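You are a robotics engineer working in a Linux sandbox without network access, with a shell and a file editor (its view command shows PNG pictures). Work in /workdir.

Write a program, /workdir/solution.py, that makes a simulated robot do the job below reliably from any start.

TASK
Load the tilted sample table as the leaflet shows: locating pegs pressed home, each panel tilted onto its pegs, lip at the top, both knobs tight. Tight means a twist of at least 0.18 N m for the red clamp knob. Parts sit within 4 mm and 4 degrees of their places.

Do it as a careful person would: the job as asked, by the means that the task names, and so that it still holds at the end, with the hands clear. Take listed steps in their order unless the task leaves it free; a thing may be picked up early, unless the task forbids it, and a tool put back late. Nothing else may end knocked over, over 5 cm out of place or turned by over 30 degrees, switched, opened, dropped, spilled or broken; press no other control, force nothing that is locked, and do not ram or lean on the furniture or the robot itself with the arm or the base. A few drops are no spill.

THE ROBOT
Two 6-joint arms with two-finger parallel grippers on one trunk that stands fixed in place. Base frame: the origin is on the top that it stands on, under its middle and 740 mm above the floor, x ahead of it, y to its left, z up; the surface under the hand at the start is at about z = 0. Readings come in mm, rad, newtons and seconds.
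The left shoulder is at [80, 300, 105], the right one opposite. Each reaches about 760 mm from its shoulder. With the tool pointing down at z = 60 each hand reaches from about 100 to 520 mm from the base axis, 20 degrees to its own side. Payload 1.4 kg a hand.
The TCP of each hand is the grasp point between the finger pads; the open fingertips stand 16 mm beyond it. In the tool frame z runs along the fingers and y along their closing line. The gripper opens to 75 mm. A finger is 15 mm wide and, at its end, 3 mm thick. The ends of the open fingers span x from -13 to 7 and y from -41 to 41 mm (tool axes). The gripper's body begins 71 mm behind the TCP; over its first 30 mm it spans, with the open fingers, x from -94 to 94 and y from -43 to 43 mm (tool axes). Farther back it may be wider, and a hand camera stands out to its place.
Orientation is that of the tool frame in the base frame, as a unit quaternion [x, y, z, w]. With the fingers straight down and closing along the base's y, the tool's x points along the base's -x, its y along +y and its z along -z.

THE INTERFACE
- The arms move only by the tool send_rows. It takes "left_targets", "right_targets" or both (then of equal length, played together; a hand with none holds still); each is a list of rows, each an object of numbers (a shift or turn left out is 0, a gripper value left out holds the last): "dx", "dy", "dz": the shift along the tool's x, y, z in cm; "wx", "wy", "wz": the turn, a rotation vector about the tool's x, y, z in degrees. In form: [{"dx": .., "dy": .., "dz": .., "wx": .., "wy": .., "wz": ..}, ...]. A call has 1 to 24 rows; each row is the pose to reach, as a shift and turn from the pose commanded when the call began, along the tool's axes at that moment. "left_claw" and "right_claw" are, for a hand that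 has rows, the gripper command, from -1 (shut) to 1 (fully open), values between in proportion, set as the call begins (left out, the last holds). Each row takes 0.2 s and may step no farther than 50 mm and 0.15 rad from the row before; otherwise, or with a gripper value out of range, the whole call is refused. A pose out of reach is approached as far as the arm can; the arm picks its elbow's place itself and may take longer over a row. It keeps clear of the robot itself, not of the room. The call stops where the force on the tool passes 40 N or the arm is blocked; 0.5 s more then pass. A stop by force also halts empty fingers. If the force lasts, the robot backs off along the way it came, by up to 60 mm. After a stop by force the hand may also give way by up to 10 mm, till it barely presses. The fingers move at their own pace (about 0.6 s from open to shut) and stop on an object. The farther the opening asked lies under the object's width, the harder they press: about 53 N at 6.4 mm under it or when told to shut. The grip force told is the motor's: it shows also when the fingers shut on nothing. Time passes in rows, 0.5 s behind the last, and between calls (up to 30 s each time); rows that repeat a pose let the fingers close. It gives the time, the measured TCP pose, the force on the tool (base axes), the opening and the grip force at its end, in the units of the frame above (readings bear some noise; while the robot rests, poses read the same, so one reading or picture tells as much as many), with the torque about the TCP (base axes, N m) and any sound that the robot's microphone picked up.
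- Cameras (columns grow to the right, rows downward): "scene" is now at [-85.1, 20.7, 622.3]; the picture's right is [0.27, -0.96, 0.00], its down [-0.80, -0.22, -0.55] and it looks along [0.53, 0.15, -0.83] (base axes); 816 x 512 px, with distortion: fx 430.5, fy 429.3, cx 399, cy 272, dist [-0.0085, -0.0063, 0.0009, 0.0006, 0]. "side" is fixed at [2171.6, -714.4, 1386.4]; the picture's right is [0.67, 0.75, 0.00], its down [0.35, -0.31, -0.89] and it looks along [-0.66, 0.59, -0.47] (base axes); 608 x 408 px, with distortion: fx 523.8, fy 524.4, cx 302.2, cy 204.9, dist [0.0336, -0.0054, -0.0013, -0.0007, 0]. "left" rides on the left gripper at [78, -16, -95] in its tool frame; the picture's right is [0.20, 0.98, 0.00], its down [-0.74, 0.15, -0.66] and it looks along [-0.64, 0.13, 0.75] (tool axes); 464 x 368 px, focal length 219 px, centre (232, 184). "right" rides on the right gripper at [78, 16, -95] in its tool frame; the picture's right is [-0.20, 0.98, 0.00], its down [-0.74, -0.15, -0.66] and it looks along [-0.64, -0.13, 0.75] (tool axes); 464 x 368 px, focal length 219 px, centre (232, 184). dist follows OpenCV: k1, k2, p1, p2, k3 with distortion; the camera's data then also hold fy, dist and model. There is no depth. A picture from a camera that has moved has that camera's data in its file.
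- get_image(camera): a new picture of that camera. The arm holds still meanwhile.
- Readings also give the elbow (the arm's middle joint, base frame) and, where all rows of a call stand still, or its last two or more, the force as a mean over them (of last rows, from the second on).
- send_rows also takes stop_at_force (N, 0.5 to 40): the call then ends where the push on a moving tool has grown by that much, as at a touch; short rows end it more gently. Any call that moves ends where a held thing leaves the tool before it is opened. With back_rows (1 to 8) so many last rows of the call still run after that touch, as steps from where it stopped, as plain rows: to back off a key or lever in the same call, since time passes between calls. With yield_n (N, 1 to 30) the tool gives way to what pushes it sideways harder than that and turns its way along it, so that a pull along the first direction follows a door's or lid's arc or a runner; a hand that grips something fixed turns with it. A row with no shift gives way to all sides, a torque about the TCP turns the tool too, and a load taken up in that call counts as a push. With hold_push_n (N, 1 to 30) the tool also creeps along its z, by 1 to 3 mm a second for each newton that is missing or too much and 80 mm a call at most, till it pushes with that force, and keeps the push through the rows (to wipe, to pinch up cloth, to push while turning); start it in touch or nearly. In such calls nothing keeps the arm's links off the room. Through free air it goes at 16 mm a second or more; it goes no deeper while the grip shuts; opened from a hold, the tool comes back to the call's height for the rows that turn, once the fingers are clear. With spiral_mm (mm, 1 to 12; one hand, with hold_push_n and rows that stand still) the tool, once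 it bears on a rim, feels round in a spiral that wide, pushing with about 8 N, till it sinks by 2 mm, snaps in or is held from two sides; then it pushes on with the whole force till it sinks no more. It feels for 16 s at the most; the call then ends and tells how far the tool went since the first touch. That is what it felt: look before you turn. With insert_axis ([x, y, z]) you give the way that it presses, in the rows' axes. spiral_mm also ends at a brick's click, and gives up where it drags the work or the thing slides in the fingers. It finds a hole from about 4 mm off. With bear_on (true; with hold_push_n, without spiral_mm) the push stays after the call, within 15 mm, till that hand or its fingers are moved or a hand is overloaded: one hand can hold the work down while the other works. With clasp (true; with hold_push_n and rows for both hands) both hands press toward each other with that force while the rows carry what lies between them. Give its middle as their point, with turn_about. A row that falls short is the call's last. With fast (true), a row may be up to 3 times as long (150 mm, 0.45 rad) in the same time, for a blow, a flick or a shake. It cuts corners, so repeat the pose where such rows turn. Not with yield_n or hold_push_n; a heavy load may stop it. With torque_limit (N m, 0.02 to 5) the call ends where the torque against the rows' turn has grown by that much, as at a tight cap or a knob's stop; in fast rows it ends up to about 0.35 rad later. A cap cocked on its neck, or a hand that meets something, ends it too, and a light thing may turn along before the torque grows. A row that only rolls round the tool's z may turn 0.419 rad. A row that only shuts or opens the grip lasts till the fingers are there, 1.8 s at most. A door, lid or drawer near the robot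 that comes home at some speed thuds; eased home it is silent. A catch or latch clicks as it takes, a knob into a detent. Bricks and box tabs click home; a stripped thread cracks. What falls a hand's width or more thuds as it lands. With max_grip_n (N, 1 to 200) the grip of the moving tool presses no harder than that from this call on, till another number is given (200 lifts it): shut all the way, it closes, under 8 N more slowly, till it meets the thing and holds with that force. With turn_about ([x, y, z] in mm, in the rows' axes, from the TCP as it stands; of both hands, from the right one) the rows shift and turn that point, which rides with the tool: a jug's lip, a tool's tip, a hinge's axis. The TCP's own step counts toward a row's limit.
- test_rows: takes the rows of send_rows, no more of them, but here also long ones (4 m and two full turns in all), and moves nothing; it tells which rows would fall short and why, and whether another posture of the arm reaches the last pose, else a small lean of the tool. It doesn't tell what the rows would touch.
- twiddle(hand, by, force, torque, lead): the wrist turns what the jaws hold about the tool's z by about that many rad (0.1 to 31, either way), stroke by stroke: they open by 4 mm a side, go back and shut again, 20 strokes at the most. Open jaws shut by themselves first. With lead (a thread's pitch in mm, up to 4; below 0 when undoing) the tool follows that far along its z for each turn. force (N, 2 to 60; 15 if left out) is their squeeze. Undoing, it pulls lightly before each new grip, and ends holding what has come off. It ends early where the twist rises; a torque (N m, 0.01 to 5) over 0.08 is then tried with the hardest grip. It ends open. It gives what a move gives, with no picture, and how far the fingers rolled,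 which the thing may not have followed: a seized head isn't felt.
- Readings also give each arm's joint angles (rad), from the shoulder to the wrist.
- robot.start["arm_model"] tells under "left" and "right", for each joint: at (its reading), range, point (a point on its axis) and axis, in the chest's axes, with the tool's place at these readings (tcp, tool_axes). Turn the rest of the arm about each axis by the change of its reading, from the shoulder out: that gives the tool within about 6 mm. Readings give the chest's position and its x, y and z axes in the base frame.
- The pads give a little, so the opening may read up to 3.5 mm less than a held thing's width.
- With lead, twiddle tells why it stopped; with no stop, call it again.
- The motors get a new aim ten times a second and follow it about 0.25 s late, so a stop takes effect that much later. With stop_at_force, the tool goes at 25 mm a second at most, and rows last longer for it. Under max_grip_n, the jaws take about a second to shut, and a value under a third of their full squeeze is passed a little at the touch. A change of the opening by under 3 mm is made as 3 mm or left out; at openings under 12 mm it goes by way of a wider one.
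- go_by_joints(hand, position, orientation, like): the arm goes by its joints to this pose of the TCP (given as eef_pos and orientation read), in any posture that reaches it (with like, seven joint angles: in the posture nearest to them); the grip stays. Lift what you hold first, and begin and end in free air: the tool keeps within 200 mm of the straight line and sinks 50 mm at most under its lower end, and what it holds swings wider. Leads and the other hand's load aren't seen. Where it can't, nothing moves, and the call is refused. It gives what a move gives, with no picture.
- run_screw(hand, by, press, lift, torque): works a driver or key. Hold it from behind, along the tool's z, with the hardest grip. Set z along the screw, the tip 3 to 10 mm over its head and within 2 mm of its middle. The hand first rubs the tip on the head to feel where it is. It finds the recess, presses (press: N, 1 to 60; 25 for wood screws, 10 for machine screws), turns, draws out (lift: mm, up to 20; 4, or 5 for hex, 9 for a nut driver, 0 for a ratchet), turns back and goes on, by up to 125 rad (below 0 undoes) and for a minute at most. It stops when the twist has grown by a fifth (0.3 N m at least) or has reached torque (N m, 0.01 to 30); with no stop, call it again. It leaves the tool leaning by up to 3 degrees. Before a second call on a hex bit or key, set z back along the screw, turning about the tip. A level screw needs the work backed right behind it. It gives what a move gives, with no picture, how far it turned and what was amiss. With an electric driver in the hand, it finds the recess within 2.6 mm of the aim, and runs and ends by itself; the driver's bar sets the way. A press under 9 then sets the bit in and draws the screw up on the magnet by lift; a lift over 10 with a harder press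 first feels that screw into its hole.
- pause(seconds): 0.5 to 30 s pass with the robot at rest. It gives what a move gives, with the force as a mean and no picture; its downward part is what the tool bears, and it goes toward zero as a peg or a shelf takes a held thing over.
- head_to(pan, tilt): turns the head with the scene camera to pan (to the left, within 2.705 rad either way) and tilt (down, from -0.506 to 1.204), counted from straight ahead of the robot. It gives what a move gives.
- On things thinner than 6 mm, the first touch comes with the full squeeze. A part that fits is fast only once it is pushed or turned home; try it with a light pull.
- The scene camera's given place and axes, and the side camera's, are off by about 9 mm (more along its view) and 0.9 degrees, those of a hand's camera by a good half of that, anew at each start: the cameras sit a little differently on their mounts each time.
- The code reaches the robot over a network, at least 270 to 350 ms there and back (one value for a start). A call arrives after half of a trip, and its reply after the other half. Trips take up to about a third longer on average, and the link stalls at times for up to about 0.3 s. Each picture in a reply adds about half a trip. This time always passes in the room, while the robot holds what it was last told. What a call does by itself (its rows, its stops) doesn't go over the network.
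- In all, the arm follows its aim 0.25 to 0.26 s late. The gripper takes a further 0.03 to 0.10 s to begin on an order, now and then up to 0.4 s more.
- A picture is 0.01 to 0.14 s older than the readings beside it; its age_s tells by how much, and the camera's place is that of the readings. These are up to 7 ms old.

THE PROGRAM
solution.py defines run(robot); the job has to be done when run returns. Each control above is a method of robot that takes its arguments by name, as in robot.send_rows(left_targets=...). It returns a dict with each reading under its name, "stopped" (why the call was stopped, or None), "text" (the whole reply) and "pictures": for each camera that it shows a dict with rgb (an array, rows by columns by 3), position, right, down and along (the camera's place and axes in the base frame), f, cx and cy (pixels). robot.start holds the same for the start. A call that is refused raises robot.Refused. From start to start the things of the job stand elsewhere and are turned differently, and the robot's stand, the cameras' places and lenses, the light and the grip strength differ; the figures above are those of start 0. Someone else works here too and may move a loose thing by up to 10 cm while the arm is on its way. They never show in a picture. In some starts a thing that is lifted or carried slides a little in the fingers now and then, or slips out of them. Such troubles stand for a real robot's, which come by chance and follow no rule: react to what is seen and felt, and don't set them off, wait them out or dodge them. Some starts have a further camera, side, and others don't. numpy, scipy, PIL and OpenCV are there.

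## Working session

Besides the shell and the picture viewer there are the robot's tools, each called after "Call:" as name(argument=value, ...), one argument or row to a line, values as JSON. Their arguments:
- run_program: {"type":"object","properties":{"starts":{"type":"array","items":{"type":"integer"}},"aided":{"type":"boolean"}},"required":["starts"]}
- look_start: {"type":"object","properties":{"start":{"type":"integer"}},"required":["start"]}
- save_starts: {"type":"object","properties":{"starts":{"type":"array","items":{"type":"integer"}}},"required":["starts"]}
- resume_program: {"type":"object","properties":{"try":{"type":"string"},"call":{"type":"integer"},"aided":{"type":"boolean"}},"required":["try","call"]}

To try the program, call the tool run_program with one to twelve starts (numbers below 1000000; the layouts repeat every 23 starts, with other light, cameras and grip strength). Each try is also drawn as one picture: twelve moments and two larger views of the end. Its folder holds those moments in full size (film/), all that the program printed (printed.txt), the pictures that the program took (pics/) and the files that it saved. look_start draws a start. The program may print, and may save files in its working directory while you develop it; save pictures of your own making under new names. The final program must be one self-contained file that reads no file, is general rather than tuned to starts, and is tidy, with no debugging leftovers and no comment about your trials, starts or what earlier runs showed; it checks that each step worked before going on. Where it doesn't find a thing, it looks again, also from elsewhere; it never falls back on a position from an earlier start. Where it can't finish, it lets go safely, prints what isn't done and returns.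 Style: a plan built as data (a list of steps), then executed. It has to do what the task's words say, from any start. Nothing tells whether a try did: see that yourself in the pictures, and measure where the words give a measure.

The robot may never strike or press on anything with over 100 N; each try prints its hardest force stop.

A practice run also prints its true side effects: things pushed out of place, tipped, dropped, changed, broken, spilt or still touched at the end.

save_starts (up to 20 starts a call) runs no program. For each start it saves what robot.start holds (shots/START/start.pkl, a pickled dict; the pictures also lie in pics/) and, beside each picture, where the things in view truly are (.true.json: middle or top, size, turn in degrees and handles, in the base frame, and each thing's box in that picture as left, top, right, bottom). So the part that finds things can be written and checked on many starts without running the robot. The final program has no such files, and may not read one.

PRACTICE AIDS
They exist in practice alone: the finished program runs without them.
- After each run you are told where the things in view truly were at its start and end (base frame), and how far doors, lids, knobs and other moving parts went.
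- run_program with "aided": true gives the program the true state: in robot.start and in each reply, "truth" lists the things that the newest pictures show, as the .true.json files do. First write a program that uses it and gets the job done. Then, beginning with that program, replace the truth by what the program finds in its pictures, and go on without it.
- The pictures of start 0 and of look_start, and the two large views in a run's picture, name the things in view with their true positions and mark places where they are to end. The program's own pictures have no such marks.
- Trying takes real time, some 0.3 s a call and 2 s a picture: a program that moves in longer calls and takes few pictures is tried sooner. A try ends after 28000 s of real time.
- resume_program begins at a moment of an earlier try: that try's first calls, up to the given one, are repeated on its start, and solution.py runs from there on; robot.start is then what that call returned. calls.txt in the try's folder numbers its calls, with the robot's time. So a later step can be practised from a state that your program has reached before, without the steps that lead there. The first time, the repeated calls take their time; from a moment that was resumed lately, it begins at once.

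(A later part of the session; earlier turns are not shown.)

```bash
cd /workdir; cat runs/031*/out.txt | cut -c1-400
```

```text
(0, 0) [ 0.2 -0.6  6.7] [ 1.  -1.3  5.2] None 30.2
(0, 0) [-4. -2.  8.] [-4.4 -2.8  7. ] None 30.2
(0, 0) [0.7 1.4 8.1] [1.3 0.6 6.6] None 30.2
(0, 0) [ 0.3 -1.   6.6] [ 0.1 -1.5  5.6] None 30.2
(0, 0) [-3.3  0.9  8.5] [-2.7 -0.4  6.7] None 30.2
(2, 0) [1.  2.  8.9] [0.9 0.7 7. ] None 30.2
(-2, 0) [ 0.2 -0.7  6.7] [ 1.3 -1.5  5.5] None 30.2
(0, 2) [-0.3 -1.3  6.6] [ 0.6 -1.9  5.6] None 30.2
(0, -2) [ 0.3 -0.6  7.1] [ 0.3 -1.8  5.2] None 30.2
(4, 0) [ 0.4 -0.9  6.6] [ 0.6 -1.3  5.5] None 30.2
(-4, 0) [ 0.1 -0.6  7.4] [ 0.7 -1.5  5.5] None 30.2
(0, 4) [ 0.6 -1.   6.7] [ 0.9 -1.4  5.9] None 30.2
(0, -4) [ 0.3 -0.5  7.2] [ 0.4 -1.5  5.3] None 30.2
(7, 0) [ 1.7 -0.3  7.2] [ 0.8 -1.1  5.9] None 30.2
(0, -7) [ 0.2 -0.6  7.3] [ 0.7 -1.3  5.7] None 30.2
(0, 7) [ 0.7 -0.7  7.4] [ 0.6 -1.8  5.3] None 30.2
(0, 0) [-0.  -0.8  7.2] [ 0.1 -1.4  5.4] None 30.2
(0, 0) [ 0.6 -0.5  6.4] [ 0.6 -1.   6. ] None 30.2
```

```bash
cd /workdir && ls && wc -l src/*.py && cat build.py devtail.py ed.py
```

```text
build.py
calls.py
collect.py
det.py
dev.py
devtail.py
ed.py
exp
fit12.pkl
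fit12b.pkl
fr.py
g.py
geom.py
layouts.pkl
lib0.py
m2.py
m3.py
model.py
pics
runs
shots
show.py
sight.pkl
solution.py
src
start0
t1.py
t2.py
t3.py
tools.py
truth_all.txt
v
vis0.py
  120 src/a_geometry.py
  327 src/b_robot.py
  202 src/c_camera.py
  128 src/d_table.py
  280 src/d_things.py
  167 src/e_cell.py
  259 src/f_hands.py
  197 src/g_jobs.py
 1680 total
"""build.py final | build.py EXPERIMENT.py [RUN CALL]"""
import sys,glob,pickle
src=''.join(open(f).read() for f in sorted(glob.glob('/workdir/src/*.py')))
if sys.argv[1]=='final':
    open('/workdir/solution.py','w').write(src.rstrip()+'\n')
else:
    res='None'
    if len(sys.argv)>2:
        d=pickle.load(open(glob.glob(f'/workdir/runs/{sys.argv[2]}*/log.pkl')[0],'rb'));n=int(sys.argv[3])
        res=repr((n,d['ck'][n][1]))
    open('/workdir/solution.py','w').write(src+open('/workdir/devtail.py').read()+'\n'+open(sys.argv[1]).read()+f'\n_RESUME = {res}\n')

# ================= development harness (not part of the final program)
import pickle as _pk, traceback as _tb, time as _time
np.set_printoptions(suppress=True, precision=2, linewidth=200)
class _Rec:
    def __init__(s, robot, n=0):
        s.r = robot; s.start = robot.start; s.log = [('start', {}, robot.start)]; s.Refused = robot.Refused; s.n = n; s.truth = {}
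    def __getattr__(s, name):
        f = getattr(s.r, name)
        def g(**kw):
            r = f(**kw); s.n += 1; s.log.append((name, kw, r)); return r
        return g
_VIEWS = []
_vinit = View.__init__
def _vi(self, arm, *a, **k):
    _vinit(self, arm, *a, **k); self.call = arm.cell.robot.n; _VIEWS.append(self)
View.__init__ = _vi
def _freeze(cell):
    r = cell.robot; cell.robot = None
    rd = cell.reading; cell.reading = {k: v for k, v in rd.items() if k != 'pictures'}
    try: return _dumps(cell)
    finally: cell.robot = r; cell.reading = rd
def _pack(o, memo):
    if id(o) in memo: return ('ref', memo[id(o)])
    if type(o).__name__ in globals() and globals()[type(o).__name__] is type(o) and type(o).__module__ == Cell.__module__:
        memo[id(o)] = len(memo)
        return ('obj', type(o).__name__, {k: _pack(v, memo) for k, v in o.__dict__.items()})
    if isinstance(o, (list, tuple)): return (type(o).__name__, [_pack(v, memo) for v in o])
    if isinstance(o, dict): return ('dict', {k: _pack(v, memo) for k, v in o.items()})
    return ('val', o)
def _unpack(p, memo):
    if p[0] == 'ref': return memo[p[1]]
    if p[0] == 'obj':
        o = object.__new__(globals()[p[1]]); memo.append(o)
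        for k, v in p[2].items(): o.__dict__[k] = _unpack(v, memo)
        return o
    if p[0] == 'list': return [_unpack(v, memo) for v in p[1]]
    if p[0] == 'tuple': return tuple(_unpack(v, memo) for v in p[1])
    if p[0] == 'dict': return {k: _unpack(v, memo) for k, v in p[1].items()}
    return p[1]
def _dumps(o): return _pk.dumps(_pack(o, {}))
def _loads(b): return _unpack(_pk.loads(b), [])
_CK = {}
def mark(cell, tag):
    _CK[cell.robot.n] = (tag, _freeze(cell)); print(f'--- {tag} call {cell.robot.n} t {cell.reading["time"]}')
def _finish(rec, cell):
    views = [dict(call=v.call, hand=v.arm.hand, read=v.read, heading=v.heading, opening=v.opening) for v in _VIEWS]
    _pk.dump(dict(log=rec.log, ck=_CK, views=views, end=_freeze(cell) if cell else None, first=rec.n - len(rec.log) + 1), open('log.pkl', 'wb'))
_OUT = []
_print = print
def print(*a, end='\n'):
    _OUT.append(' '.join(map(str, a)) + end)
    if _ECHO: _print(*a, end=end)
_ECHO = True
def run(robot):
    global _ECHO
    _ECHO = False
    t0 = _time.process_time(); cell = None
    rec = _Rec(robot, _RESUME[0] if _RESUME else 0)
    try:
        if _RESUME:
            cell = _loads(_RESUME[1]); cell.robot = rec
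        else:
            cell = Cell(rec)
        experiment(cell)
    except Exception:
        print(_tb.format_exc()[-1500:])
    _finish(rec, cell)
    open('out.txt', 'w').write(''.join(_OUT))
    _print(''.join(_OUT)[-_TAIL:])
    _print('calls', rec.n, 'pictures', len(_VIEWS), 'cpu', round(_time.process_time() - t0, 1))
_TAIL = 300
def sub(f,a,b,n=1):
    s=open(f).read();assert s.count(a)>=1,(f,a);open(f,'w').write(s.replace(a,b) if n==0 else s.replace(a,b,n))
def cut(f,start,end,new):
    s=open(f).read();i=s.index(start);j=len(s) if end is None else s.index(end,i+1);open(f,'w').write(s[:i]+new+s[j:])
A,B,C,DT,D,E,F,G,H=['/workdir/src/'+n+'.py' for n in 'a_geometry b_robot c_camera d_table d_things e_cell f_hands g_jobs h_plan'.split()]
```

```bash
cd /workdir && cat src/a_*.py src/b_*.py
```

```text
"""Load the tilted sample table: six locating pegs, three panels, two clamp knobs.

Lengths are in mm and angles in rad. A pose is a 4 x 4 matrix in the base frame.
The job is the list PLAN at the end of the file; run() works through it.
"""
import itertools
from dataclasses import dataclass, replace

import cv2
import numpy as np
from numpy.linalg import inv, norm
from scipy.optimize import least_squares
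from scipy.sparse.csgraph import dijkstra
from scipy.spatial.transform import Rotation

X, Y, Z = 0, 1, 2
DEG = np.pi / 180


class Setback(Exception):
    """A step did not work out; it may be tried again."""


# ---------------------------------------------------------------- geometry

def shift(x=0.0, y=0.0, z=0.0):
    x, y, z = np.broadcast_arrays(x, y, z)
    pose = np.tile(np.eye(4), x.shape + (1, 1))
    pose[..., :3, 3] = np.stack([x, y, z], -1)
    return pose


def turn(axis, angle):
    pose = np.tile(np.eye(4), np.shape(angle) + (1, 1))
    i, j = (axis + 1) % 3, (axis + 2) % 3
    pose[..., i, i] = pose[..., j, j] = np.cos(angle)
    pose[..., j, i] = np.sin(angle)
    pose[..., i, j] = -np.sin(angle)
    return pose


def frame(rotation, position):
    pose = shift(*position)
    pose[:3, :3] = rotation
    return pose


def from_vector(vector):
    """The pose of a shift and a rotation vector."""
    return frame(cv2.Rodrigues(np.array(vector[3:], float))[0], vector[:3])


def to_vector(pose):
    return np.r_[pose[:3, 3], Rotation.from_matrix(pose[:3, :3]).as_rotvec()]


def carry(pose, points):
    """Points, given in the frame of a pose, in the frame outside it."""
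    points = np.asarray(points, float)
    if points.ndim == 1:
        return pose[..., :3, :3] @ points + pose[..., :3, 3]
    return points @ np.swapaxes(pose[..., :3, :3], -1, -2) + pose[..., None, :3, 3]


def place(pose):
    return pose[..., :3, 3]


def unit(vector):
    return vector / (norm(vector, axis=-1, keepdims=True) + 1e-12)


def between(start, end, share):
    """The pose that lies a share of the straight way from start to end."""
    return start @ from_vector(to_vector(inv(start) @ end) * share)


def pointing(yaw, pitch, roll=0.0):
    """A tool whose fingers lean from straight down by pitch, toward the bearing yaw."""
    return turn(Z, yaw) @ turn(Y, np.pi - pitch) @ turn(Z, roll)


def grid(*ranges):
    """All combinations of the values, as one flat array for each range."""
    return [values.ravel() for values in np.meshgrid(*ranges, indexing='ij')]


def circle(radius, z=0.0, count=24):
    angle = np.arange(count) * 2 * np.pi / count
    return np.c_[radius * np.cos(angle), radius * np.sin(angle), np.full(count, float(z))]


def corners(low, high):
    return np.array(list(itertools.product(*zip(low, high))), float)


def box(pose, low, high):
    """An obstacle: the way into its own frame and its half sizes."""
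    low, high = np.array(low, float), np.array(high, float)
    return inv(pose @ shift(*(low + high) / 2)), (high - low) / 2


def box_distance(obstacle, points):
    inward, half = obstacle
    beyond = np.abs(points @ inward[:3, :3].T + inward[:3, 3]) - half
    return norm(np.maximum(beyond, 0), axis=-1) + np.minimum(beyond.max(-1), 0)


def balls(start, end, radius, count):
    return np.c_[np.linspace(start, end, count), np.full(count, radius)]


def ball_gap(several, single):
    """For each of several sets of balls, the gap to one other set, up to 60 mm."""
    (centres, radii), (theirs, sizes) = several, single
    near = np.all((theirs > centres.min((0, 1)) - 165) & (theirs < centres.max((0, 1)) + 165), -1)
    squares = (centres ** 2).sum(-1)[..., None] + (theirs[near] ** 2).sum(-1) - 2 * centres @ theirs[near].T
    return (np.sqrt(np.abs(squares)) - radii[:, None] - sizes[near]).min((1, 2), initial=60)


# ---------------------------------------------------------------- the arms

SIDE = {'left': -1, 'right': 1}
LOWEST = np.array([-2.583, -1.535, 0.035, -1.535, 0.035, -2.059])
HIGHEST = np.array([3.019, 2.059, 3.054, 1.535, 3.106, 2.059])
SHOULDER = np.array([20.0, 0, 105])
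UPPER_ARM = 264.0
FOREARM = np.array([-60.0, 0, 245])
WRIST = 74.0
TOOL = np.array([44.0, 0, 166.3])
FINGERTIP = 16.0
FULL_OPENING = 75.0
STICTION = np.array([4.5, 9, 10, 7.5, 8.5, 7]) / 1000    # how far each joint trails its command
STIFFNESS = np.array([80, 80, 80, 10, 10, 10])          # in N m per rad
# What a joint's reading lacks, in mrad: a fixed part, a part per N m of load, and its play.
USUAL_ERRORS = np.array([[0, 7, -6, 20, 3, 0], [0, 0.55, 0.9, 2.5, 10.5, 0], [-2.6, -0.25, 0.15, -0.2, -0.65, -0.6]]) / 1000
ERROR_DOUBT = np.array([[12, 7, 10, 42, 32, 45], [0.1, 0.4, 0.9, 2.5, 2.5, 0.1], [0.5, 0.3, 0.3, 0.3, 0.5, 0.4]]) / 1000
# How the arm's foot stands off its nominal place, as a shift and a rotation vector.
USUAL_STAND = np.array([5, -1, -3.5, 0, -0.018, 0])
STAND_DOUBT = np.array([12, 3.5, 2.5, 0.005, 0.006, 1e-4])
JOINT_COST = np.array([1.0, 1.0, 0.8, 0.5, 0.4, 0.3])
ROW_SHIFT, ROW_TURN, ROWS = 36.0, 0.115, 24
ROW_KEYS = ('dx', 'dy', 'dz', 'wx', 'wy', 'wz')
ROOM = 20.0    # clearance on the way from one place to another


def foot(hand):
    return np.array([60.0, -300.0 * SIDE[hand], 0])


def links(hand, joints):
    """The frames of upper arm, forearm, wrist and tool."""
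    side, q = SIDE[hand], np.moveaxis(joints, -1, 0)
    upper = shift(*foot(hand)) @ turn(Z, side * q[0]) @ shift(*SHOULDER) @ turn(Y, q[1])
    fore = upper @ shift(z=UPPER_ARM) @ turn(Y, q[2])
    wrist = fore @ shift(*FOREARM) @ turn(Y, q[3])
    tool = (wrist @ shift(z=WRIST) @ turn(X, side * (q[4] - np.pi / 2))
            @ turn(Z, side * q[5]) @ shift(*TOOL))
    return upper, fore, wrist, tool


def tool_pose(hand, joints):
    return links(hand, joints)[3]


def solve_joints(hand, pose):
    """The joint angles for a tool pose, elbow up; NaN where it lies too far."""
    side = SIDE[hand]
    x, y, z = np.moveaxis(carry(pose, -TOOL) - foot(hand), -1, 0)
    bearing = np.arctan2(y, x)
    local = turn(Z, -bearing) @ pose
    pitch = np.arctan2(local[..., 0, 2], local[..., 2, 2]) % (2 * np.pi)
    out = np.hypot(x, y) - SHOULDER[X] - WRIST * np.sin(pitch)
    up = z - SHOULDER[Z] - WRIST * np.cos(pitch)
    fore = norm(FOREARM)
    cosine = (out ** 2 + up ** 2 - UPPER_ARM ** 2 - fore ** 2) / (2 * UPPER_ARM * fore)
    bend = np.arccos(np.where(np.abs(cosine) <= 1, cosine, np.nan))
    lift = np.arctan2(out, up) - np.arctan2(fore * np.sin(bend), UPPER_ARM + fore * np.cos(bend))
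    elbow = bend + np.arctan2(-FOREARM[X], FOREARM[Z])
    return np.stack([side * bearing, lift, elbow, pitch - lift - elbow,
                     np.pi / 2 - side * np.arcsin(np.clip(local[..., 1, 2], -1, 1)),
                     side * np.arctan2(local[..., 1, 0], local[..., 1, 1])], -1)


def leeway(joints):
    """How far the joints are from their limits, a stretched elbow and a folded wrist."""
    low = np.maximum(LOWEST, [-2.2, -1.2, 0.55, -9, 0.35, -9])
    high = np.minimum(HIGHEST, [2.2, 9, 2.85, 9, 2.8, 9])
    return np.nan_to_num(np.minimum(joints - low, high - joints).min(-1), nan=-1.0)


def weight_torque(hand, joints):
    """Roughly what the arm's own weight asks of each joint, in N m."""
    upper, fore, wrist, tool = links(hand, joints)
    masses = [(1.5, carry(upper, [0, 0, UPPER_ARM / 2])), (1.0, carry(fore, FOREARM / 2)),
              (0.9, carry(wrist, [-25, 0, WRIST])), (0.8, carry(tool, [-40, 0, -85]))]
    hinges = [(place(link), link[..., :3, Y]) for link in (upper, fore, wrist)]
    hinges.append((carry(wrist, [0, 0, WRIST]), SIDE[hand] * wrist[..., :3, X]))
    torque = np.zeros(np.shape(joints))
    for k, (point, axis) in enumerate(hinges):
        for mass, centre in masses[k:]:
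            lever = centre - point
            torque[..., k + 1] += mass * 9.81e-3 * (lever[..., X] * axis[..., Y] - lever[..., Y] * axis[..., X])
    return torque


def finger_balls(opening):
    """Balls (x, y, z, radius) that fill the fingers, in the tool frame."""
    parts = []
    for side, (back, count) in itertools.product((-1, 1), ((1.5, 3), (8, 3), (16, 4), (26, 4), (38, 5), (52, 5))):
        radius = 1.5 + 0.17 * back
        y, z = side * (opening / 2 + radius), FINGERTIP - back
        parts.append(balls([6 - radius, y, z], [-6 - back + 1.4 * radius, y, z], radius, count))
    return np.vstack(parts)


def body_balls(hand):
    """Balls that fill the gripper's body and its camera."""
    parts = [balls([-74, side * 24, -80], [-13, side * 24, -80], 21, 3) for side in (-1, 1)]
    parts += [balls([-86, side * 38, -57], [-2, side * 38, -57], 9, 5) for side in (-1, 1)]
    parts.append(balls([-44, 0, -120], [-44, 0, -165], 35, 2))
    parts.append(balls([20, 8 * SIDE[hand], -112], [55, 12 * SIDE[hand], -110], 13, 2))
    return np.vstack(parts + [[86, 16 * SIDE[hand], -105, 22]])


LINK_BALLS = (balls([0, 0, 0], [0, 0, UPPER_ARM], 52, 5),
              balls([-60, 0, 0], [-60, 0, 220], 42, 5),
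              np.array([[0, 0, 0, 42], [-55, 0, WRIST, 44], [0, 0, WRIST, 40]], float))


class Arm:
    """One arm: where it truly is, what it would touch, and how to move it."""

    def __init__(self, cell, hand):
        self.cell, self.hand = cell, hand
        self.aim = self.read_joints()     # the joint command that stands
        self.heading = np.zeros(6)        # the way each joint went last
        self.errors = USUAL_ERRORS
        self.stand = USUAL_STAND
        self.told_mount = inv(self.read_pose()) @ camera_pose(cell.reading['pictures'][hand])
        self.mount = self.told_mount
        self.sightings = []
        self.held = None                  # a thing, with its pose in the tool frame

    def read(self, name):
        return self.cell.reading[f'{self.hand}_{name}']

    def read_pose(self):
        return frame(Rotation.from_quat(self.read('orientation')).as_matrix(), self.read('eef_pos'))

    def read_joints(self):
        return np.delete(self.read('joint angles'), 2)

    def width(self):
        return float(self.read('gripper_width'))

    def slack(self):
        return np.clip(self.aim - self.read_joints(), -STICTION, STICTION)

    def misreading(self, joints, heading):
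        offset, give, play = self.errors
        return offset + give * weight_torque(self.hand, joints) + play * heading

    def joints(self):
        return self.read_joints() + self.misreading(self.read_joints(), self.heading)

    def base(self):
        return shift(*foot(self.hand)) @ from_vector(self.stand) @ shift(*-foot(self.hand))

    def pose(self, joints=None):
        return self.base() @ tool_pose(self.hand, self.joints() if joints is None else joints)

    def solve(self, pose):
        return solve_joints(self.hand, inv(self.base()) @ pose)

    def shape(self, joints, opening=None, held=None, snug=0.0):
        """The centres and radii of the balls that fill the arm, from the shoulder out.

        Fingers and load, whose places are known best, count as thinner by snug.
        """
        held = held or self.held
        tip = [finger_balls(self.width() if opening is None else opening)] + ([held.balls()] if held else [])
        groups = LINK_BALLS + (np.vstack([body_balls(self.hand), np.vstack(tip) - [0, 0, 0, snug]]),)
        centres = [carry(self.base() @ link, group[:, :3]) for link, group in zip(links(self.hand, joints), groups)]
        return np.concatenate(centres, -2), np.concatenate([group[:, 3] for group in groups])

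    def clearance(self, joints, ignore=(), **outfit):
        """For each posture, the gap to the nearest obstacle, up to 60 mm."""
        centres, radii = self.shape(np.atleast_2d(joints), **outfit)
        upper, outer = len(LINK_BALLS[0]), sum(map(len, LINK_BALLS[:2]))
        gap = np.minimum((centres[..., Z] - radii).min(-1), 60)
        middle, sweep = centres.mean(0), norm(np.ptp(centres, axis=0), axis=-1)
        for name, obstacle in self.cell.obstacles():
            if name not in ignore and name != self.hand:
                near = box_distance(obstacle, middle) < 60 + radii + sweep
                if near.any():
                    gap = np.minimum(gap, (box_distance(obstacle, centres[:, near]) - radii[near]).min(-1))
        own = np.concatenate([centres[:, :upper], np.tile(foot(self.hand) + [0, 0, 45], (len(centres), 1, 1))], 1)
        apart = norm(centres[:, outer:, None] - own[:, None], axis=-1) - radii[outer:, None] - 55
        gap = np.minimum(gap, apart.min((1, 2)))
        other = self.cell.other(self)
        if other not in ignore:
            gap = np.minimum(gap, ball_gap((centres, radii), other.shape(other.joints())))
        return gap

    def route(self, goal, opening=None):
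        """Postures that lead clear of everything from here to the goal."""
        ends = np.array([self.joints(), goal])
        end_gaps = self.clearance(ends, opening=opening)

        def is_free(a, b):
            way = np.linspace(a, b, 3 + int(norm((b - a) * JOINT_COST) / 0.025))
            near_ends = end_gaps - 1.5 + 40 * norm((way[:, None] - ends) * JOINT_COST, axis=-1)
            return np.all(self.clearance(way, opening=opening) >= np.minimum(near_ends.min(1), ROOM))

        if is_free(*ends):
            return [goal]
        raised = self.solve(np.array([move for pose in self.pose(ends) for far in (30, 70, 120)
                                      for move in (shift(z=far) @ pose, pose @ shift(z=-far))]))
        for spread in (0.15, 0.3, 0.6):
            share = self.cell.chance.uniform(size=(70, 1))
            drawn = (ends[0] + share * (ends[1] - ends[0]) + spread * np.array([0, -1, 0, 0, 0, 0])
                     + spread * self.cell.chance.normal(size=(70, 6)))
            nodes = np.vstack([raised, drawn])
            nodes = nodes[leeway(nodes) > 0.03]
            nodes = np.vstack([ends, nodes[self.clearance(nodes, opening=opening) > min(ROOM, end_gaps.min() + 10)]])
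            length = norm((nodes[:, None] - nodes) * JOINT_COST, axis=-1) + 0.1
            checked = set()
            for _ in range(150):
                before = dijkstra(length, indices=0, return_predecessors=True)[1]
                if before[1] < 0:
                    break
                chain = [1]
                while chain[0] != 0:
                    chain.insert(0, before[chain[0]])
                for edge in zip(chain, chain[1:]):
                    if edge not in checked and not is_free(*nodes[list(edge)]):
                        length[edge] = length[edge[::-1]] = 0
                        break
                    checked.add(edge)
                else:
                    return list(nodes[chain[1:]])
        raise Setback(f'no free way for the {self.hand} arm')

    def send(self, aims, opening=None, heading=None, learn=0.25, **options):
        """One call whose rows are the given joint commands."""
        rows = []
        for pose in inv(tool_pose(self.hand, self.aim)) @ tool_pose(self.hand, np.array(aims)):
            step = to_vector(pose)
            rows.append(dict(zip(ROW_KEYS, np.r_[step[:3] / 10, step[3:] / DEG].tolist())))
        if opening is not None:
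            options[f'{self.hand}_claw'] = float(np.clip(2 * opening / FULL_OPENING - 1, -1, 1))
        before = self.read_joints()
        reply = self.cell.call('send_rows', **{f'{self.hand}_targets': rows}, **options)
        after = self.read_joints()
        moved = np.abs(after - before) > 0.0015
        self.heading = np.where(moved, np.sign(after - before) if heading is None else heading, self.heading)
        lead = aims[-1] - after
        usual = np.where(moved, self.heading * STICTION, np.clip(lead, -STICTION, STICTION))
        self.aim = after if reply['stopped'] else aims[-1] + learn * np.clip(usual - lead, -0.012, 0.012)
        return reply

    def follow(self, postures, opening=None, pace=1.0, **options):
        """Move through true postures, easing in and out and leading each joint by its stiction."""
        way = np.array([self.joints()] + list(postures))
        way = np.vstack([way[:1]] + [np.linspace(a, b, 13)[1:] for a, b in zip(way, way[1:])])
        poses = self.pose(way)
        turns = Rotation.from_matrix((inv(poses[:-1]) @ poses[1:])[:, :3, :3]).magnitude()
        effort = np.maximum(norm(np.diff(place(poses), axis=0), axis=-1) / ROW_SHIFT, turns / ROW_TURN)
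        effort = np.maximum(effort, np.abs(np.diff(way, axis=0)).max(-1) / 0.2)
        along = np.r_[0, np.cumsum(effort / pace + 1e-9)]
        calls = int(along[-1] / (ROWS - 3)) + 1
        count = int(np.ceil(along[-1] / calls)) + 2
        speed = np.minimum(np.minimum(np.arange(1, count + 1), np.arange(count, 0, -1)) / 3, 1)
        last = way[0]
        for call in range(calls):
            aims, heading, slack = [], self.heading, self.slack()
            for at in (call + np.cumsum(speed) / speed.sum()) * along[-1] / calls:
                posture = np.array([np.interp(at, along, column) for column in way.T])
                slack = np.clip(slack + 12 * (posture - last), -STICTION, STICTION)
                heading = np.where(np.abs(slack) >= STICTION, np.sign(slack), heading)
                aims.append(posture - self.misreading(posture, heading) + slack)
                last = posture
            reply = self.send(aims, opening, heading, **options)
            if reply['stopped']:
                break
        return reply

    def must(self, reply):
        if reply['stopped']:
            raise Setback(f"the {self.hand} arm was stopped: {reply['stopped']}")

    def go(self, goal, opening=None):
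        """Move by a free route to a pose or posture."""
        goal = self.solve(goal) if np.ndim(goal) == 2 else goal
        if leeway(goal) < 0:
            raise Setback(f'out of reach for the {self.hand} arm')
        self.must(self.follow(self.route(goal, max(self.width(), opening or 0)), opening))

    def line(self, goal, opening=None, pace=0.5, **options):
        """Move the tool straight to a pose."""
        start = self.pose()
        step = to_vector(inv(start) @ goal)
        count = 1 + int(norm(step[:3]) / 10 + norm(step[3:]) / 0.1)
        postures = self.solve(np.array([between(start, goal, k / count) for k in range(1, count + 1)]))
        if leeway(postures[-1]) < -0.03 or np.isnan(postures).any():
            raise Setback(f'out of reach for the {self.hand} arm')
        return self.follow(postures, opening, pace, **options)

    def settle(self, goal, within=1.3, tries=3, depth=1.0, about=np.eye(4), lever=30):
        """Correct what the soft joints leave of the way to a pose in free air.

        A joint that has to turn back jumps a little, so as few as possible are moved.
        """
        weights, goal = np.array([1, 1, depth, lever, lever, lever]), goal @ about
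        for _ in range(tries):
            back = inv(self.pose() @ about)
            miss = weights * to_vector(back @ goal)
            nudged = back @ self.pose(self.joints() + 1e-4 * np.eye(6)) @ about
            slopes = np.array([weights * to_vector(pose) for pose in nudged]).T / 1e-4
            choices = []
            for used in itertools.product((0, 1), repeat=6):
                part = slopes * used
                step = np.linalg.solve(part.T @ part + 400 * np.eye(6), part.T @ miss)
                jump = np.where(step * self.heading < 0, 0.003, 0.0012) * norm(part, axis=0)
                choices.append((norm(np.r_[miss - slopes @ step, jump]), step))
            left, step = min(choices, key=lambda choice: choice[0])
            if norm(miss) < max(within, 1.15 * left):
                break
            heading = np.where(step != 0, np.sign(step), self.heading)
            step -= self.errors[2] * (heading - self.heading)
            lead = np.maximum(0.65 * STICTION, np.minimum(heading * (self.aim - self.read_joints()), 1.5 * STICTION))
            aim = np.where(step != 0, self.read_joints() + step + heading * lead, self.aim)
            self.must(self.send([(self.aim + aim) / 2, aim], heading=heading, learn=0))
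        return norm(weights * to_vector(inv(self.pose() @ about) @ goal))

    def strain(self, forces, point):
        """The joint offsets at which the soft joints bear with forces on a point of the tool."""
        nudged = carry(self.pose(self.joints() + 1e-4 * np.eye(6)), point)
        return 10 * np.asarray(forces) @ (nudged - carry(self.pose(), point)).T / STIFFNESS

    def grip(self, opening, force=200):
        """Open or shut the fingers on the spot; gives their width."""
        self.send([self.aim] * 3, opening, learn=0, max_grip_n=force)
        return self.width()
```

```bash
cd /workdir && cat src/c_*.py src/d_table.py
```

```text
# ---------------------------------------------------------------- the hand cameras

MOUNT_DOUBT = np.array([4.5, 4.5, 4.5, 0.007, 0.007, 0.007])


def camera_pose(picture):
    u, _, v = np.linalg.svd(np.c_[picture['right'], picture['down'], picture['along']])
    return frame(u @ v, picture['position'])


def finger_outline(side, opening):
    """Points around one finger, in the tool frame."""
    profile = [(6, 16, 3), (-6, 16, 3), (6, -45, 25), (-55, -35, 20), (-92, -50, 25), (6, -60, 27)]
    return np.array([(x, side * (opening / 2 + out), z) for x, z, thick in profile for out in (0, thick)])


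@dataclass
class Edges:
    """Points on the outlines of a thing, each with the way its edge runs.

    Seen from the camera the thing lies to the left of that way. The contrast is
    1 where it is darker than what lies beside it, -1 where brighter, 0 where unknown.
    """
    points: np.ndarray
    runs: np.ndarray
    contrast: np.ndarray

    @staticmethod
    def join(parts):
        return Edges(*(np.concatenate([getattr(part, name) for part in parts])
                       for name in ('points', 'runs', 'contrast')))

    @staticmethod
    def line(start, end, count, contrast=0):
        start, end = np.asarray(start, float), np.asarray(end, float)
        share = 0.08 + 0.84 * (np.arange(count)[:, None] + 0.5) / count
        return Edges(start + share * (end - start), np.tile(unit(end - start), (count, 1)), np.full(count, contrast))

    @staticmethod
    def rings(centres, radius, count, contrast=0):
        rim = circle(1, count=count)
        points = (np.asarray(centres, float)[:, None] + radius * rim).reshape(-1, 3)
        return Edges(points, np.tile(np.cross([0, 0, 1], rim), (len(centres), 1)), np.full(len(points), contrast))

    def only(self, keep):
        return Edges(self.points[keep], self.runs[keep], self.contrast[keep])


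@dataclass
class Fit:
    """A pose found from edges, how well they fix it, and how many of them agree."""
    pose: np.ndarray
    information: np.ndarray
    agreeing: int
    share: float
    support: float = 0.0    # the agreeing edges, counted by their strength


class View:
    """One picture of a hand camera."""

    def __init__(self, arm):
        picture = arm.cell.robot.get_image(camera=arm.hand)['pictures'][arm.hand]
        self.arm, self.heading, self.opening = arm, arm.heading, arm.width()
        self.rgb = cv2.GaussianBlur(np.asarray(picture['rgb'], np.float32), (0, 0), 0.6)
        self.focal, self.centre = picture['f'], np.array([picture['cx'], picture['cy']])
        self.read = solve_joints(arm.hand, camera_pose(picture) @ inv(arm.told_mount))
        self.free = np.ones(self.rgb.shape[:2], np.uint8)
        for side in (-1, 1):
            self.cover(carry(self.tool(), finger_outline(side, self.opening)), 6 if arm.sightings else 20)
        self.cover(carry(self.tool(), corners([-94, -60, -72], [9, 60, -58])), 6)

    def tool(self):
        return self.arm.pose(self.read + self.arm.misreading(self.read, self.heading))

    def camera(self):
        return self.tool() @ self.arm.mount

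    def flatten(self, seen):
        return seen[..., :2] / np.maximum(seen[..., 2:], 1) * self.focal + self.centre

    def project(self, points):
        return self.flatten(carry(inv(self.camera()), points))

    def rays(self, pixels):
        pixels = (np.asarray(pixels, float) - self.centre) / self.focal
        return np.concatenate([pixels, np.ones_like(pixels[..., :1])], -1) @ self.camera()[:3, :3].T

    def on_level(self, pixels, height):
        """Where the rays through pixels meet a level plane."""
        eye, rays = place(self.camera()), self.rays(pixels)
        return eye + rays * (height - eye[Z]) / np.minimum(rays[..., Z:], -1e-3)

    def silhouette(self, points, margin=0):
        """The mask of the convex body around points."""
        seen = carry(inv(self.camera()), points)
        mask = np.zeros(self.free.shape, np.uint8)
        if (seen[:, Z] > 5).sum() > 2:
            hull = cv2.convexHull(np.round(self.flatten(seen[seen[:, Z] > 5])).astype(np.int32))
            cv2.fillConvexPoly(mask, hull, 1)
            if margin:
                cv2.polylines(mask, [hull], True, 1, 2 * margin)
        return mask

    def cover(self, points, margin=3):
        self.free = self.free & (1 - self.silhouette(points, margin))

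    def hide(self, thing, outer):
        """Leave out what a thing fills, whose pose is given in an outer frame."""
        for part in BOXES[thing.kind]:
            self.cover(carry(outer @ thing.pose, corners(*part)), 2)

    def sample(self, image, pixels):
        return cv2.remap(image, pixels[..., 0].astype(np.float32), pixels[..., 1].astype(np.float32),
                         cv2.INTER_LINEAR, borderMode=cv2.BORDER_REPLICATE)

    def shows(self, pixels, free=None):
        free = self.free if free is None else free
        inside = np.all((pixels > 3) & (pixels < np.array(free.shape[::-1]) - 4), -1)
        column, row = np.moveaxis(np.where(inside[..., None], pixels, 0).astype(int), -1, 0)
        return inside & (free[row, column] > 0)

    def seek_edges(self, image, pixels, normals, contrast, reach):
        """Along each normal, the offset of the likeliest edge and its strength."""
        steps = np.arange(-reach - 1.5, reach + 1.6, 0.5)
        profile = np.atleast_3d(self.sample(image, pixels[:, None] + normals[:, None] * steps[:, None]))
        slope = (profile[:, 4:] + profile[:, 3:-1] - profile[:, 1:-3] - profile[:, :-4]) / 3
        steps, grey = steps[2:-2], slope.mean(-1)
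        any_change = np.sqrt((slope ** 2).mean(-1) + 2 * ((slope - grey[..., None]) ** 2).mean(-1))
        strength = np.where(contrast[:, None] == 0, any_change, grey * contrast[:, None])
        peak = (strength[:, 1:-1] >= strength[:, 2:]) & (strength[:, 1:-1] >= strength[:, :-2])
        merit = np.sqrt(np.maximum(strength, 0)) * np.exp(-0.5 * (steps / reach) ** 2)
        best, each = np.argmax(merit[:, 1:-1] * peak, 1) + 1, np.arange(len(pixels))
        before, at, after = (strength[each, best + k] for k in (-1, 0, 1))
        offset = steps[best] + 0.5 * np.clip(0.5 * (before - after) / np.minimum(before - 2 * at + after, -1e-3), -0.5, 0.5)
        return offset, np.where(peak[each, best - 1], at, 0)

    def fit(self, edges_of, pose, doubt, reaches=(6, 4, 3, 2, 2), image=None, free=None):
        """Move a pose, as far as its doubt allows, till the thing's edges lie on those in the picture."""
        image = self.rgb if image is None else image
        camera = self.camera()
        first = seen = inv(camera) @ pose
        prior = np.diag(1 / np.asarray(doubt, float) ** 2)
        for reach in reaches:
            edges = edges_of(place(inv(seen)))
            points = carry(seen, edges.points)
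            edges = edges.only((points[:, Z] > 20) & self.shows(self.flatten(points), free))
            if len(edges.points) < 6:
                return Fit(pose, np.zeros((6, 6)), 0, 0.0)
            pixels = self.flatten(carry(seen, edges.points))
            runs = unit(self.flatten(carry(seen, edges.points + 0.1 * edges.runs)) - pixels)
            normals = np.c_[-runs[:, 1], runs[:, 0]]
            offset, strength = self.seek_edges(image, pixels, normals, edges.contrast, reach)
            found = pixels + normals * offset[:, None]
            for _ in range(4):
                points = carry(seen, edges.points)
                misfit = ((found - self.flatten(points)) * normals).sum(-1)
                slope = np.c_[normals, -(normals * points[:, :2]).sum(-1) / points[:, Z]] * self.focal / points[:, Z:]
                slope = slope @ seen[:3, :3]
                slope = np.c_[slope, np.cross(edges.points, slope)]
                weight = (strength > 3) * np.clip(strength / 15, 0, 1) / (1 + (misfit / (0.25 * reach)) ** 2)
                information = slope.T @ (slope * weight[:, None])
                pull = slope.T @ (weight * misfit) - prior @ to_vector(inv(first) @ seen)
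                seen = seen @ from_vector(np.linalg.solve(information + prior, pull))
        agree = (strength > 3) & (np.abs(misfit) < 1)
        return Fit(camera @ seen, information, int(agree.sum()), float(agree.mean()),
                   float((np.clip(strength / 12, 0, 1) / (1 + (misfit / 0.6) ** 2)).sum()))


def viewpoint(arm, points, distance, toward, roll=None, aside=(0.0, 0.0), gap=30):
    """A free posture from which the camera sees the points, about along a direction."""
    points = np.atleast_2d(points)
    yaw, pitch, rolls, far = grid(np.arange(-180, 180, 15) * DEG, np.arange(0, 75, 7) * DEG,
                                  np.arange(-180, 180, 15) * DEG, distance * np.array([0.85, 1, 1.15]))
    tools = pointing(yaw, pitch, rolls)
    cameras = tools @ arm.mount
    sight = cameras[:, :3, :3] @ unit(np.array([aside[0], aside[1] - 0.45, 1]))
    astray = np.arccos(np.clip(sight @ unit(np.asarray(toward, float)), -1, 1))
    tools[:, :3, 3] = points.mean(0) - sight * far[:, None] - place(cameras)
    joints = arm.solve(tools)
    seen = carry(inv(tools @ arm.mount), points)
    across, down = np.moveaxis(seen[..., :2] / np.maximum(seen[..., 2:], 1), -1, 0)
    shown = (np.abs(across) < 0.97) & (down > -0.78) & (down < np.maximum(-0.15, 0.8 * np.abs(across) - 0.45))
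    cost = (4 * astray + 3 * np.abs(np.log(far / distance)) - 5 * shown.mean(-1) + 0.3 * np.abs(joints[:, 4] - np.pi / 2)
            + 0.15 * norm((joints - arm.joints()) * JOINT_COST, axis=-1))
    if roll is not None:
        cost += 1.2 * np.abs(joints[:, 5] - roll)
    return first_free(arm, joints, cost, gap)


def first_free(arm, joints, cost, gap, **options):
    """The cheapest of the postures that is within reach and keeps the gap."""
    order = np.flatnonzero(leeway(joints) > 0.05)
    order = order[np.argsort(cost[order])]
    for start in range(0, min(len(order), 1200), 40):
        batch = joints[order[start:start + 40]]
        free = arm.clearance(batch, **options) >= gap
        if free.any():
            return batch[free.argmax()]
    raise Setback(f'no free posture for the {arm.hand} arm')


# ---------------------------------------------------------------- the sample table
# Its frame lies on the plate, in the middle of the row of holes: x runs along the row
# to the robot's right, y up the slope, z out of the plate.

TILT = 47.3 * DEG
ROW_HEIGHT = 63.0
SLOT_PITCH = 126.0
HOLES = np.array([-156.8, -94.9, -31, 31, 94.9, 156.8])
HOLE_RADIUS = 3.85
RAILS = SLOT_PITCH * np.array([-1.5, -0.5, 0.5, 1.5])
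RAIL_SPANS = ((17.7, 60.2), (119.8, 158.0))
RAIL_FOOT, RAIL_TOP, RAIL_HEIGHT = 5.5, 3.9, 5.5
PLATE = np.array([[-196.4, -18.1], [196.4, 176.2]])
STUDS = np.array([[-SLOT_PITCH / 2, 90], [SLOT_PITCH / 2, 90]])
STUD_RADIUS, STUD = 4.0, 10.0


def table_pose(x, y, yaw):
    return shift(x, y, ROW_HEIGHT) @ turn(Z, yaw - np.pi / 2) @ turn(X, TILT)


def table_edges(eye):
    parts = [Edges.rings(np.c_[HOLES, 0 * HOLES, 0 * HOLES], HOLE_RADIUS, 12, 1)]
    (left, low), (right, high) = PLATE
    outline = [(left, low, 0), (right, low, 0), (right, high, 0), (left, high, 0)]
    parts += [Edges.line(outline[k], outline[(k + 1) % 4], count) for k, count in enumerate((40, 16, 30, 16))]
    for x, (low, high) in itertools.product(RAILS, RAIL_SPANS):
        base, top = (np.array([(x - half, low, z), (x + half, low, z), (x + half, high, z), (x - half, high, z)])
                     for half, z in ((RAIL_FOOT, 0), (RAIL_TOP, RAIL_HEIGHT)))
        for k, count in enumerate((2, 6, 2, 6)):
            following = (k + 1) % 4
            flank_shows = np.cross(base[following] - base[k], top[k] - base[k]) @ (eye - base[k]) > 0
            rim = base if flank_shows and count == 6 else top
            parts.append(Edges.line(rim[k], rim[following], count, -1))
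    return Edges.join(parts)


def table_marks():
    """The holes, then the middles of the rails."""
    return np.array([(x, 0, 0) for x in HOLES] + [(x, np.mean(span), 0) for x in RAILS for span in RAIL_SPANS])


def spot_table(view, guess, reach):
    """A rough pose of the bare table, from the pattern of its dark holes and bright rails."""
    cell = 1.5
    xs, ys = np.arange(-410 - reach[0], 410 + reach[0], cell), np.arange(-70 - reach[1], 240 + reach[1], cell)
    pixels = view.project(carry(guess, np.dstack([*np.meshgrid(xs, ys), np.ones((len(ys), len(xs)))])))
    shown = view.shows(pixels)
    grey = cv2.GaussianBlur(np.log(view.sample(view.rgb.mean(-1), pixels) + 12), (0, 0), 1)
    closed = [cv2.morphologyEx(grey, cv2.MORPH_CLOSE, np.ones(shape)) for shape in ((1, 11), (11, 1))]
    holes = np.clip((np.minimum(*closed) - grey) / 0.5, 0, 1)
    rails = np.clip(cv2.blur(cv2.morphologyEx(grey, cv2.MORPH_TOPHAT, np.ones((1, 15))), (3, 17)) / 0.3, 0, 1)
    holes, rails = (cv2.GaussianBlur(cv2.dilate(marks * shown, np.ones((5, 5))), (0, 0), 1.5) for marks in (holes, rails))
    bare = cv2.blur(-(is_bench(view.sample(view.rgb, pixels)) & shown).astype(np.float32), (9, 9))
    points = table_marks()
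    marks = [(rails if y else holes, x, y) for x, y, _ in points]
    against = [(bare, x, y) for x in np.linspace(-170, 170, 5) for y in (10, 90)]
    against += [(-0.5 * rails, side * 2.5 * SLOT_PITCH, np.mean(span)) for side in (-1, 1) for span in RAIL_SPANS]
    columns, rows = (int(2 * span / cell) - 4 for span in reach)
    best = (-np.inf, None)
    sizes = 1 + np.linspace(-1, 1, 11) * (0.05 + reach[1] / 600)
    for angle, size, taller in zip(*grid(np.arange(-9, 9.1, 1.5) * DEG, sizes, [0.92, 0.96, 1, 1.04, 1.08])):
        warp, score = turn(Z, angle)[:2, :2] @ np.diag([size, size * taller]), 0
        for image, x, y in marks + against:
            column, row = np.round((warp @ [x, y] - reach - [xs[0], ys[0]]) / cell).astype(int)
            score = score + image[row:row + rows, column:column + columns]
        row, column = np.unravel_index(score.argmax(), score.shape)
        if score[row, column] > best[0]:
            best = (score[row, column], warp, np.array([column, row]) * cell - reach)
    found = view.project(carry(guess, np.c_[points[:, :2] @ best[1].T + best[2], points[:, 2]]))
    inward = inv(view.camera()) @ guess @ shift(*best[2])
    step = least_squares(lambda step: np.r_[(view.flatten(carry(inward @ from_vector(step), points)) - found).ravel(),
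                                            step[:3] / 50, step[3:] / 0.05],
                         np.zeros(6), x_scale=[1, 1, 1, 0.005, 0.005, 0.005]).x
    return view.camera() @ inward @ from_vector(step)


def is_bench(rgb):
    red, green, blue = np.moveaxis(rgb + 4, -1, 0)
    return (green > 1.22 * red) & (green > 1.05 * blue)


@dataclass
class Sighting:
    """The table as a camera saw it, with the readings of the moment."""
    read: np.ndarray
    heading: np.ndarray
    seen: np.ndarray
    weights: np.ndarray

    @staticmethod
    def of(view, fit):
        seen = inv(view.camera()) @ fit.pose
        scatter = inv(fit.information / 3 + np.diag([1e-4] * 3 + [1] * 3))
        lever = np.eye(6)
        lever[:3, 3:] = np.cross(np.eye(3), place(inv(seen)))
        scatter += lever @ np.diag([0.25] * 3 + [0.0012] * 3) ** 2 @ lever.T
        return Sighting(view.read, view.heading, seen, np.linalg.cholesky(inv(scatter)).T)


def calibrate(cell):
    """Fit the table's place and the errors of the arms and their cameras to all sightings."""
    arms = [arm for arm in cell.arms if arm.sightings]
    scale = np.r_[ERROR_DOUBT.ravel(), STAND_DOUBT, MOUNT_DOUBT]

    def adopt(values):
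        cell.table_place = values[:3] * [100, 100, 0.1]
        for arm, own in zip(arms, values[3:].reshape(len(arms), -1) * scale):
            arm.errors = USUAL_ERRORS + own[:18].reshape(3, 6)
            arm.stand = USUAL_STAND + own[18:24]
            arm.mount = arm.told_mount @ from_vector(own[24:])

    def misfits(arm):
        read, heading, seen, weights = (np.array([getattr(each, name) for each in arm.sightings])
                                        for name in ('read', 'heading', 'seen', 'weights'))
        off = inv(arm.pose(read + arm.misreading(read, heading)) @ arm.mount @ seen) @ cell.table()
        off = np.c_[place(off), Rotation.from_matrix(off[:, :3, :3]).as_rotvec()]
        return np.einsum('nij,nj->ni', weights, off)

    def residuals(values):
        adopt(values)
        tamed = [off / (1 + (off ** 2).sum(-1, keepdims=True) / 60) ** 0.4 for off in map(misfits, arms)]
        return np.r_[np.concatenate(tamed).ravel(), values[3:], values[2]]

    start = [np.r_[(arm.errors - USUAL_ERRORS).ravel(), arm.stand - USUAL_STAND,
                   to_vector(inv(arm.told_mount) @ arm.mount)] / scale for arm in arms]
    adopt(least_squares(residuals, np.r_[cell.table_place / [100, 100, 0.1], np.concatenate(start)], max_nfev=25).x)
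    return {arm.hand: norm(misfits(arm), axis=-1) for arm in arms}
```

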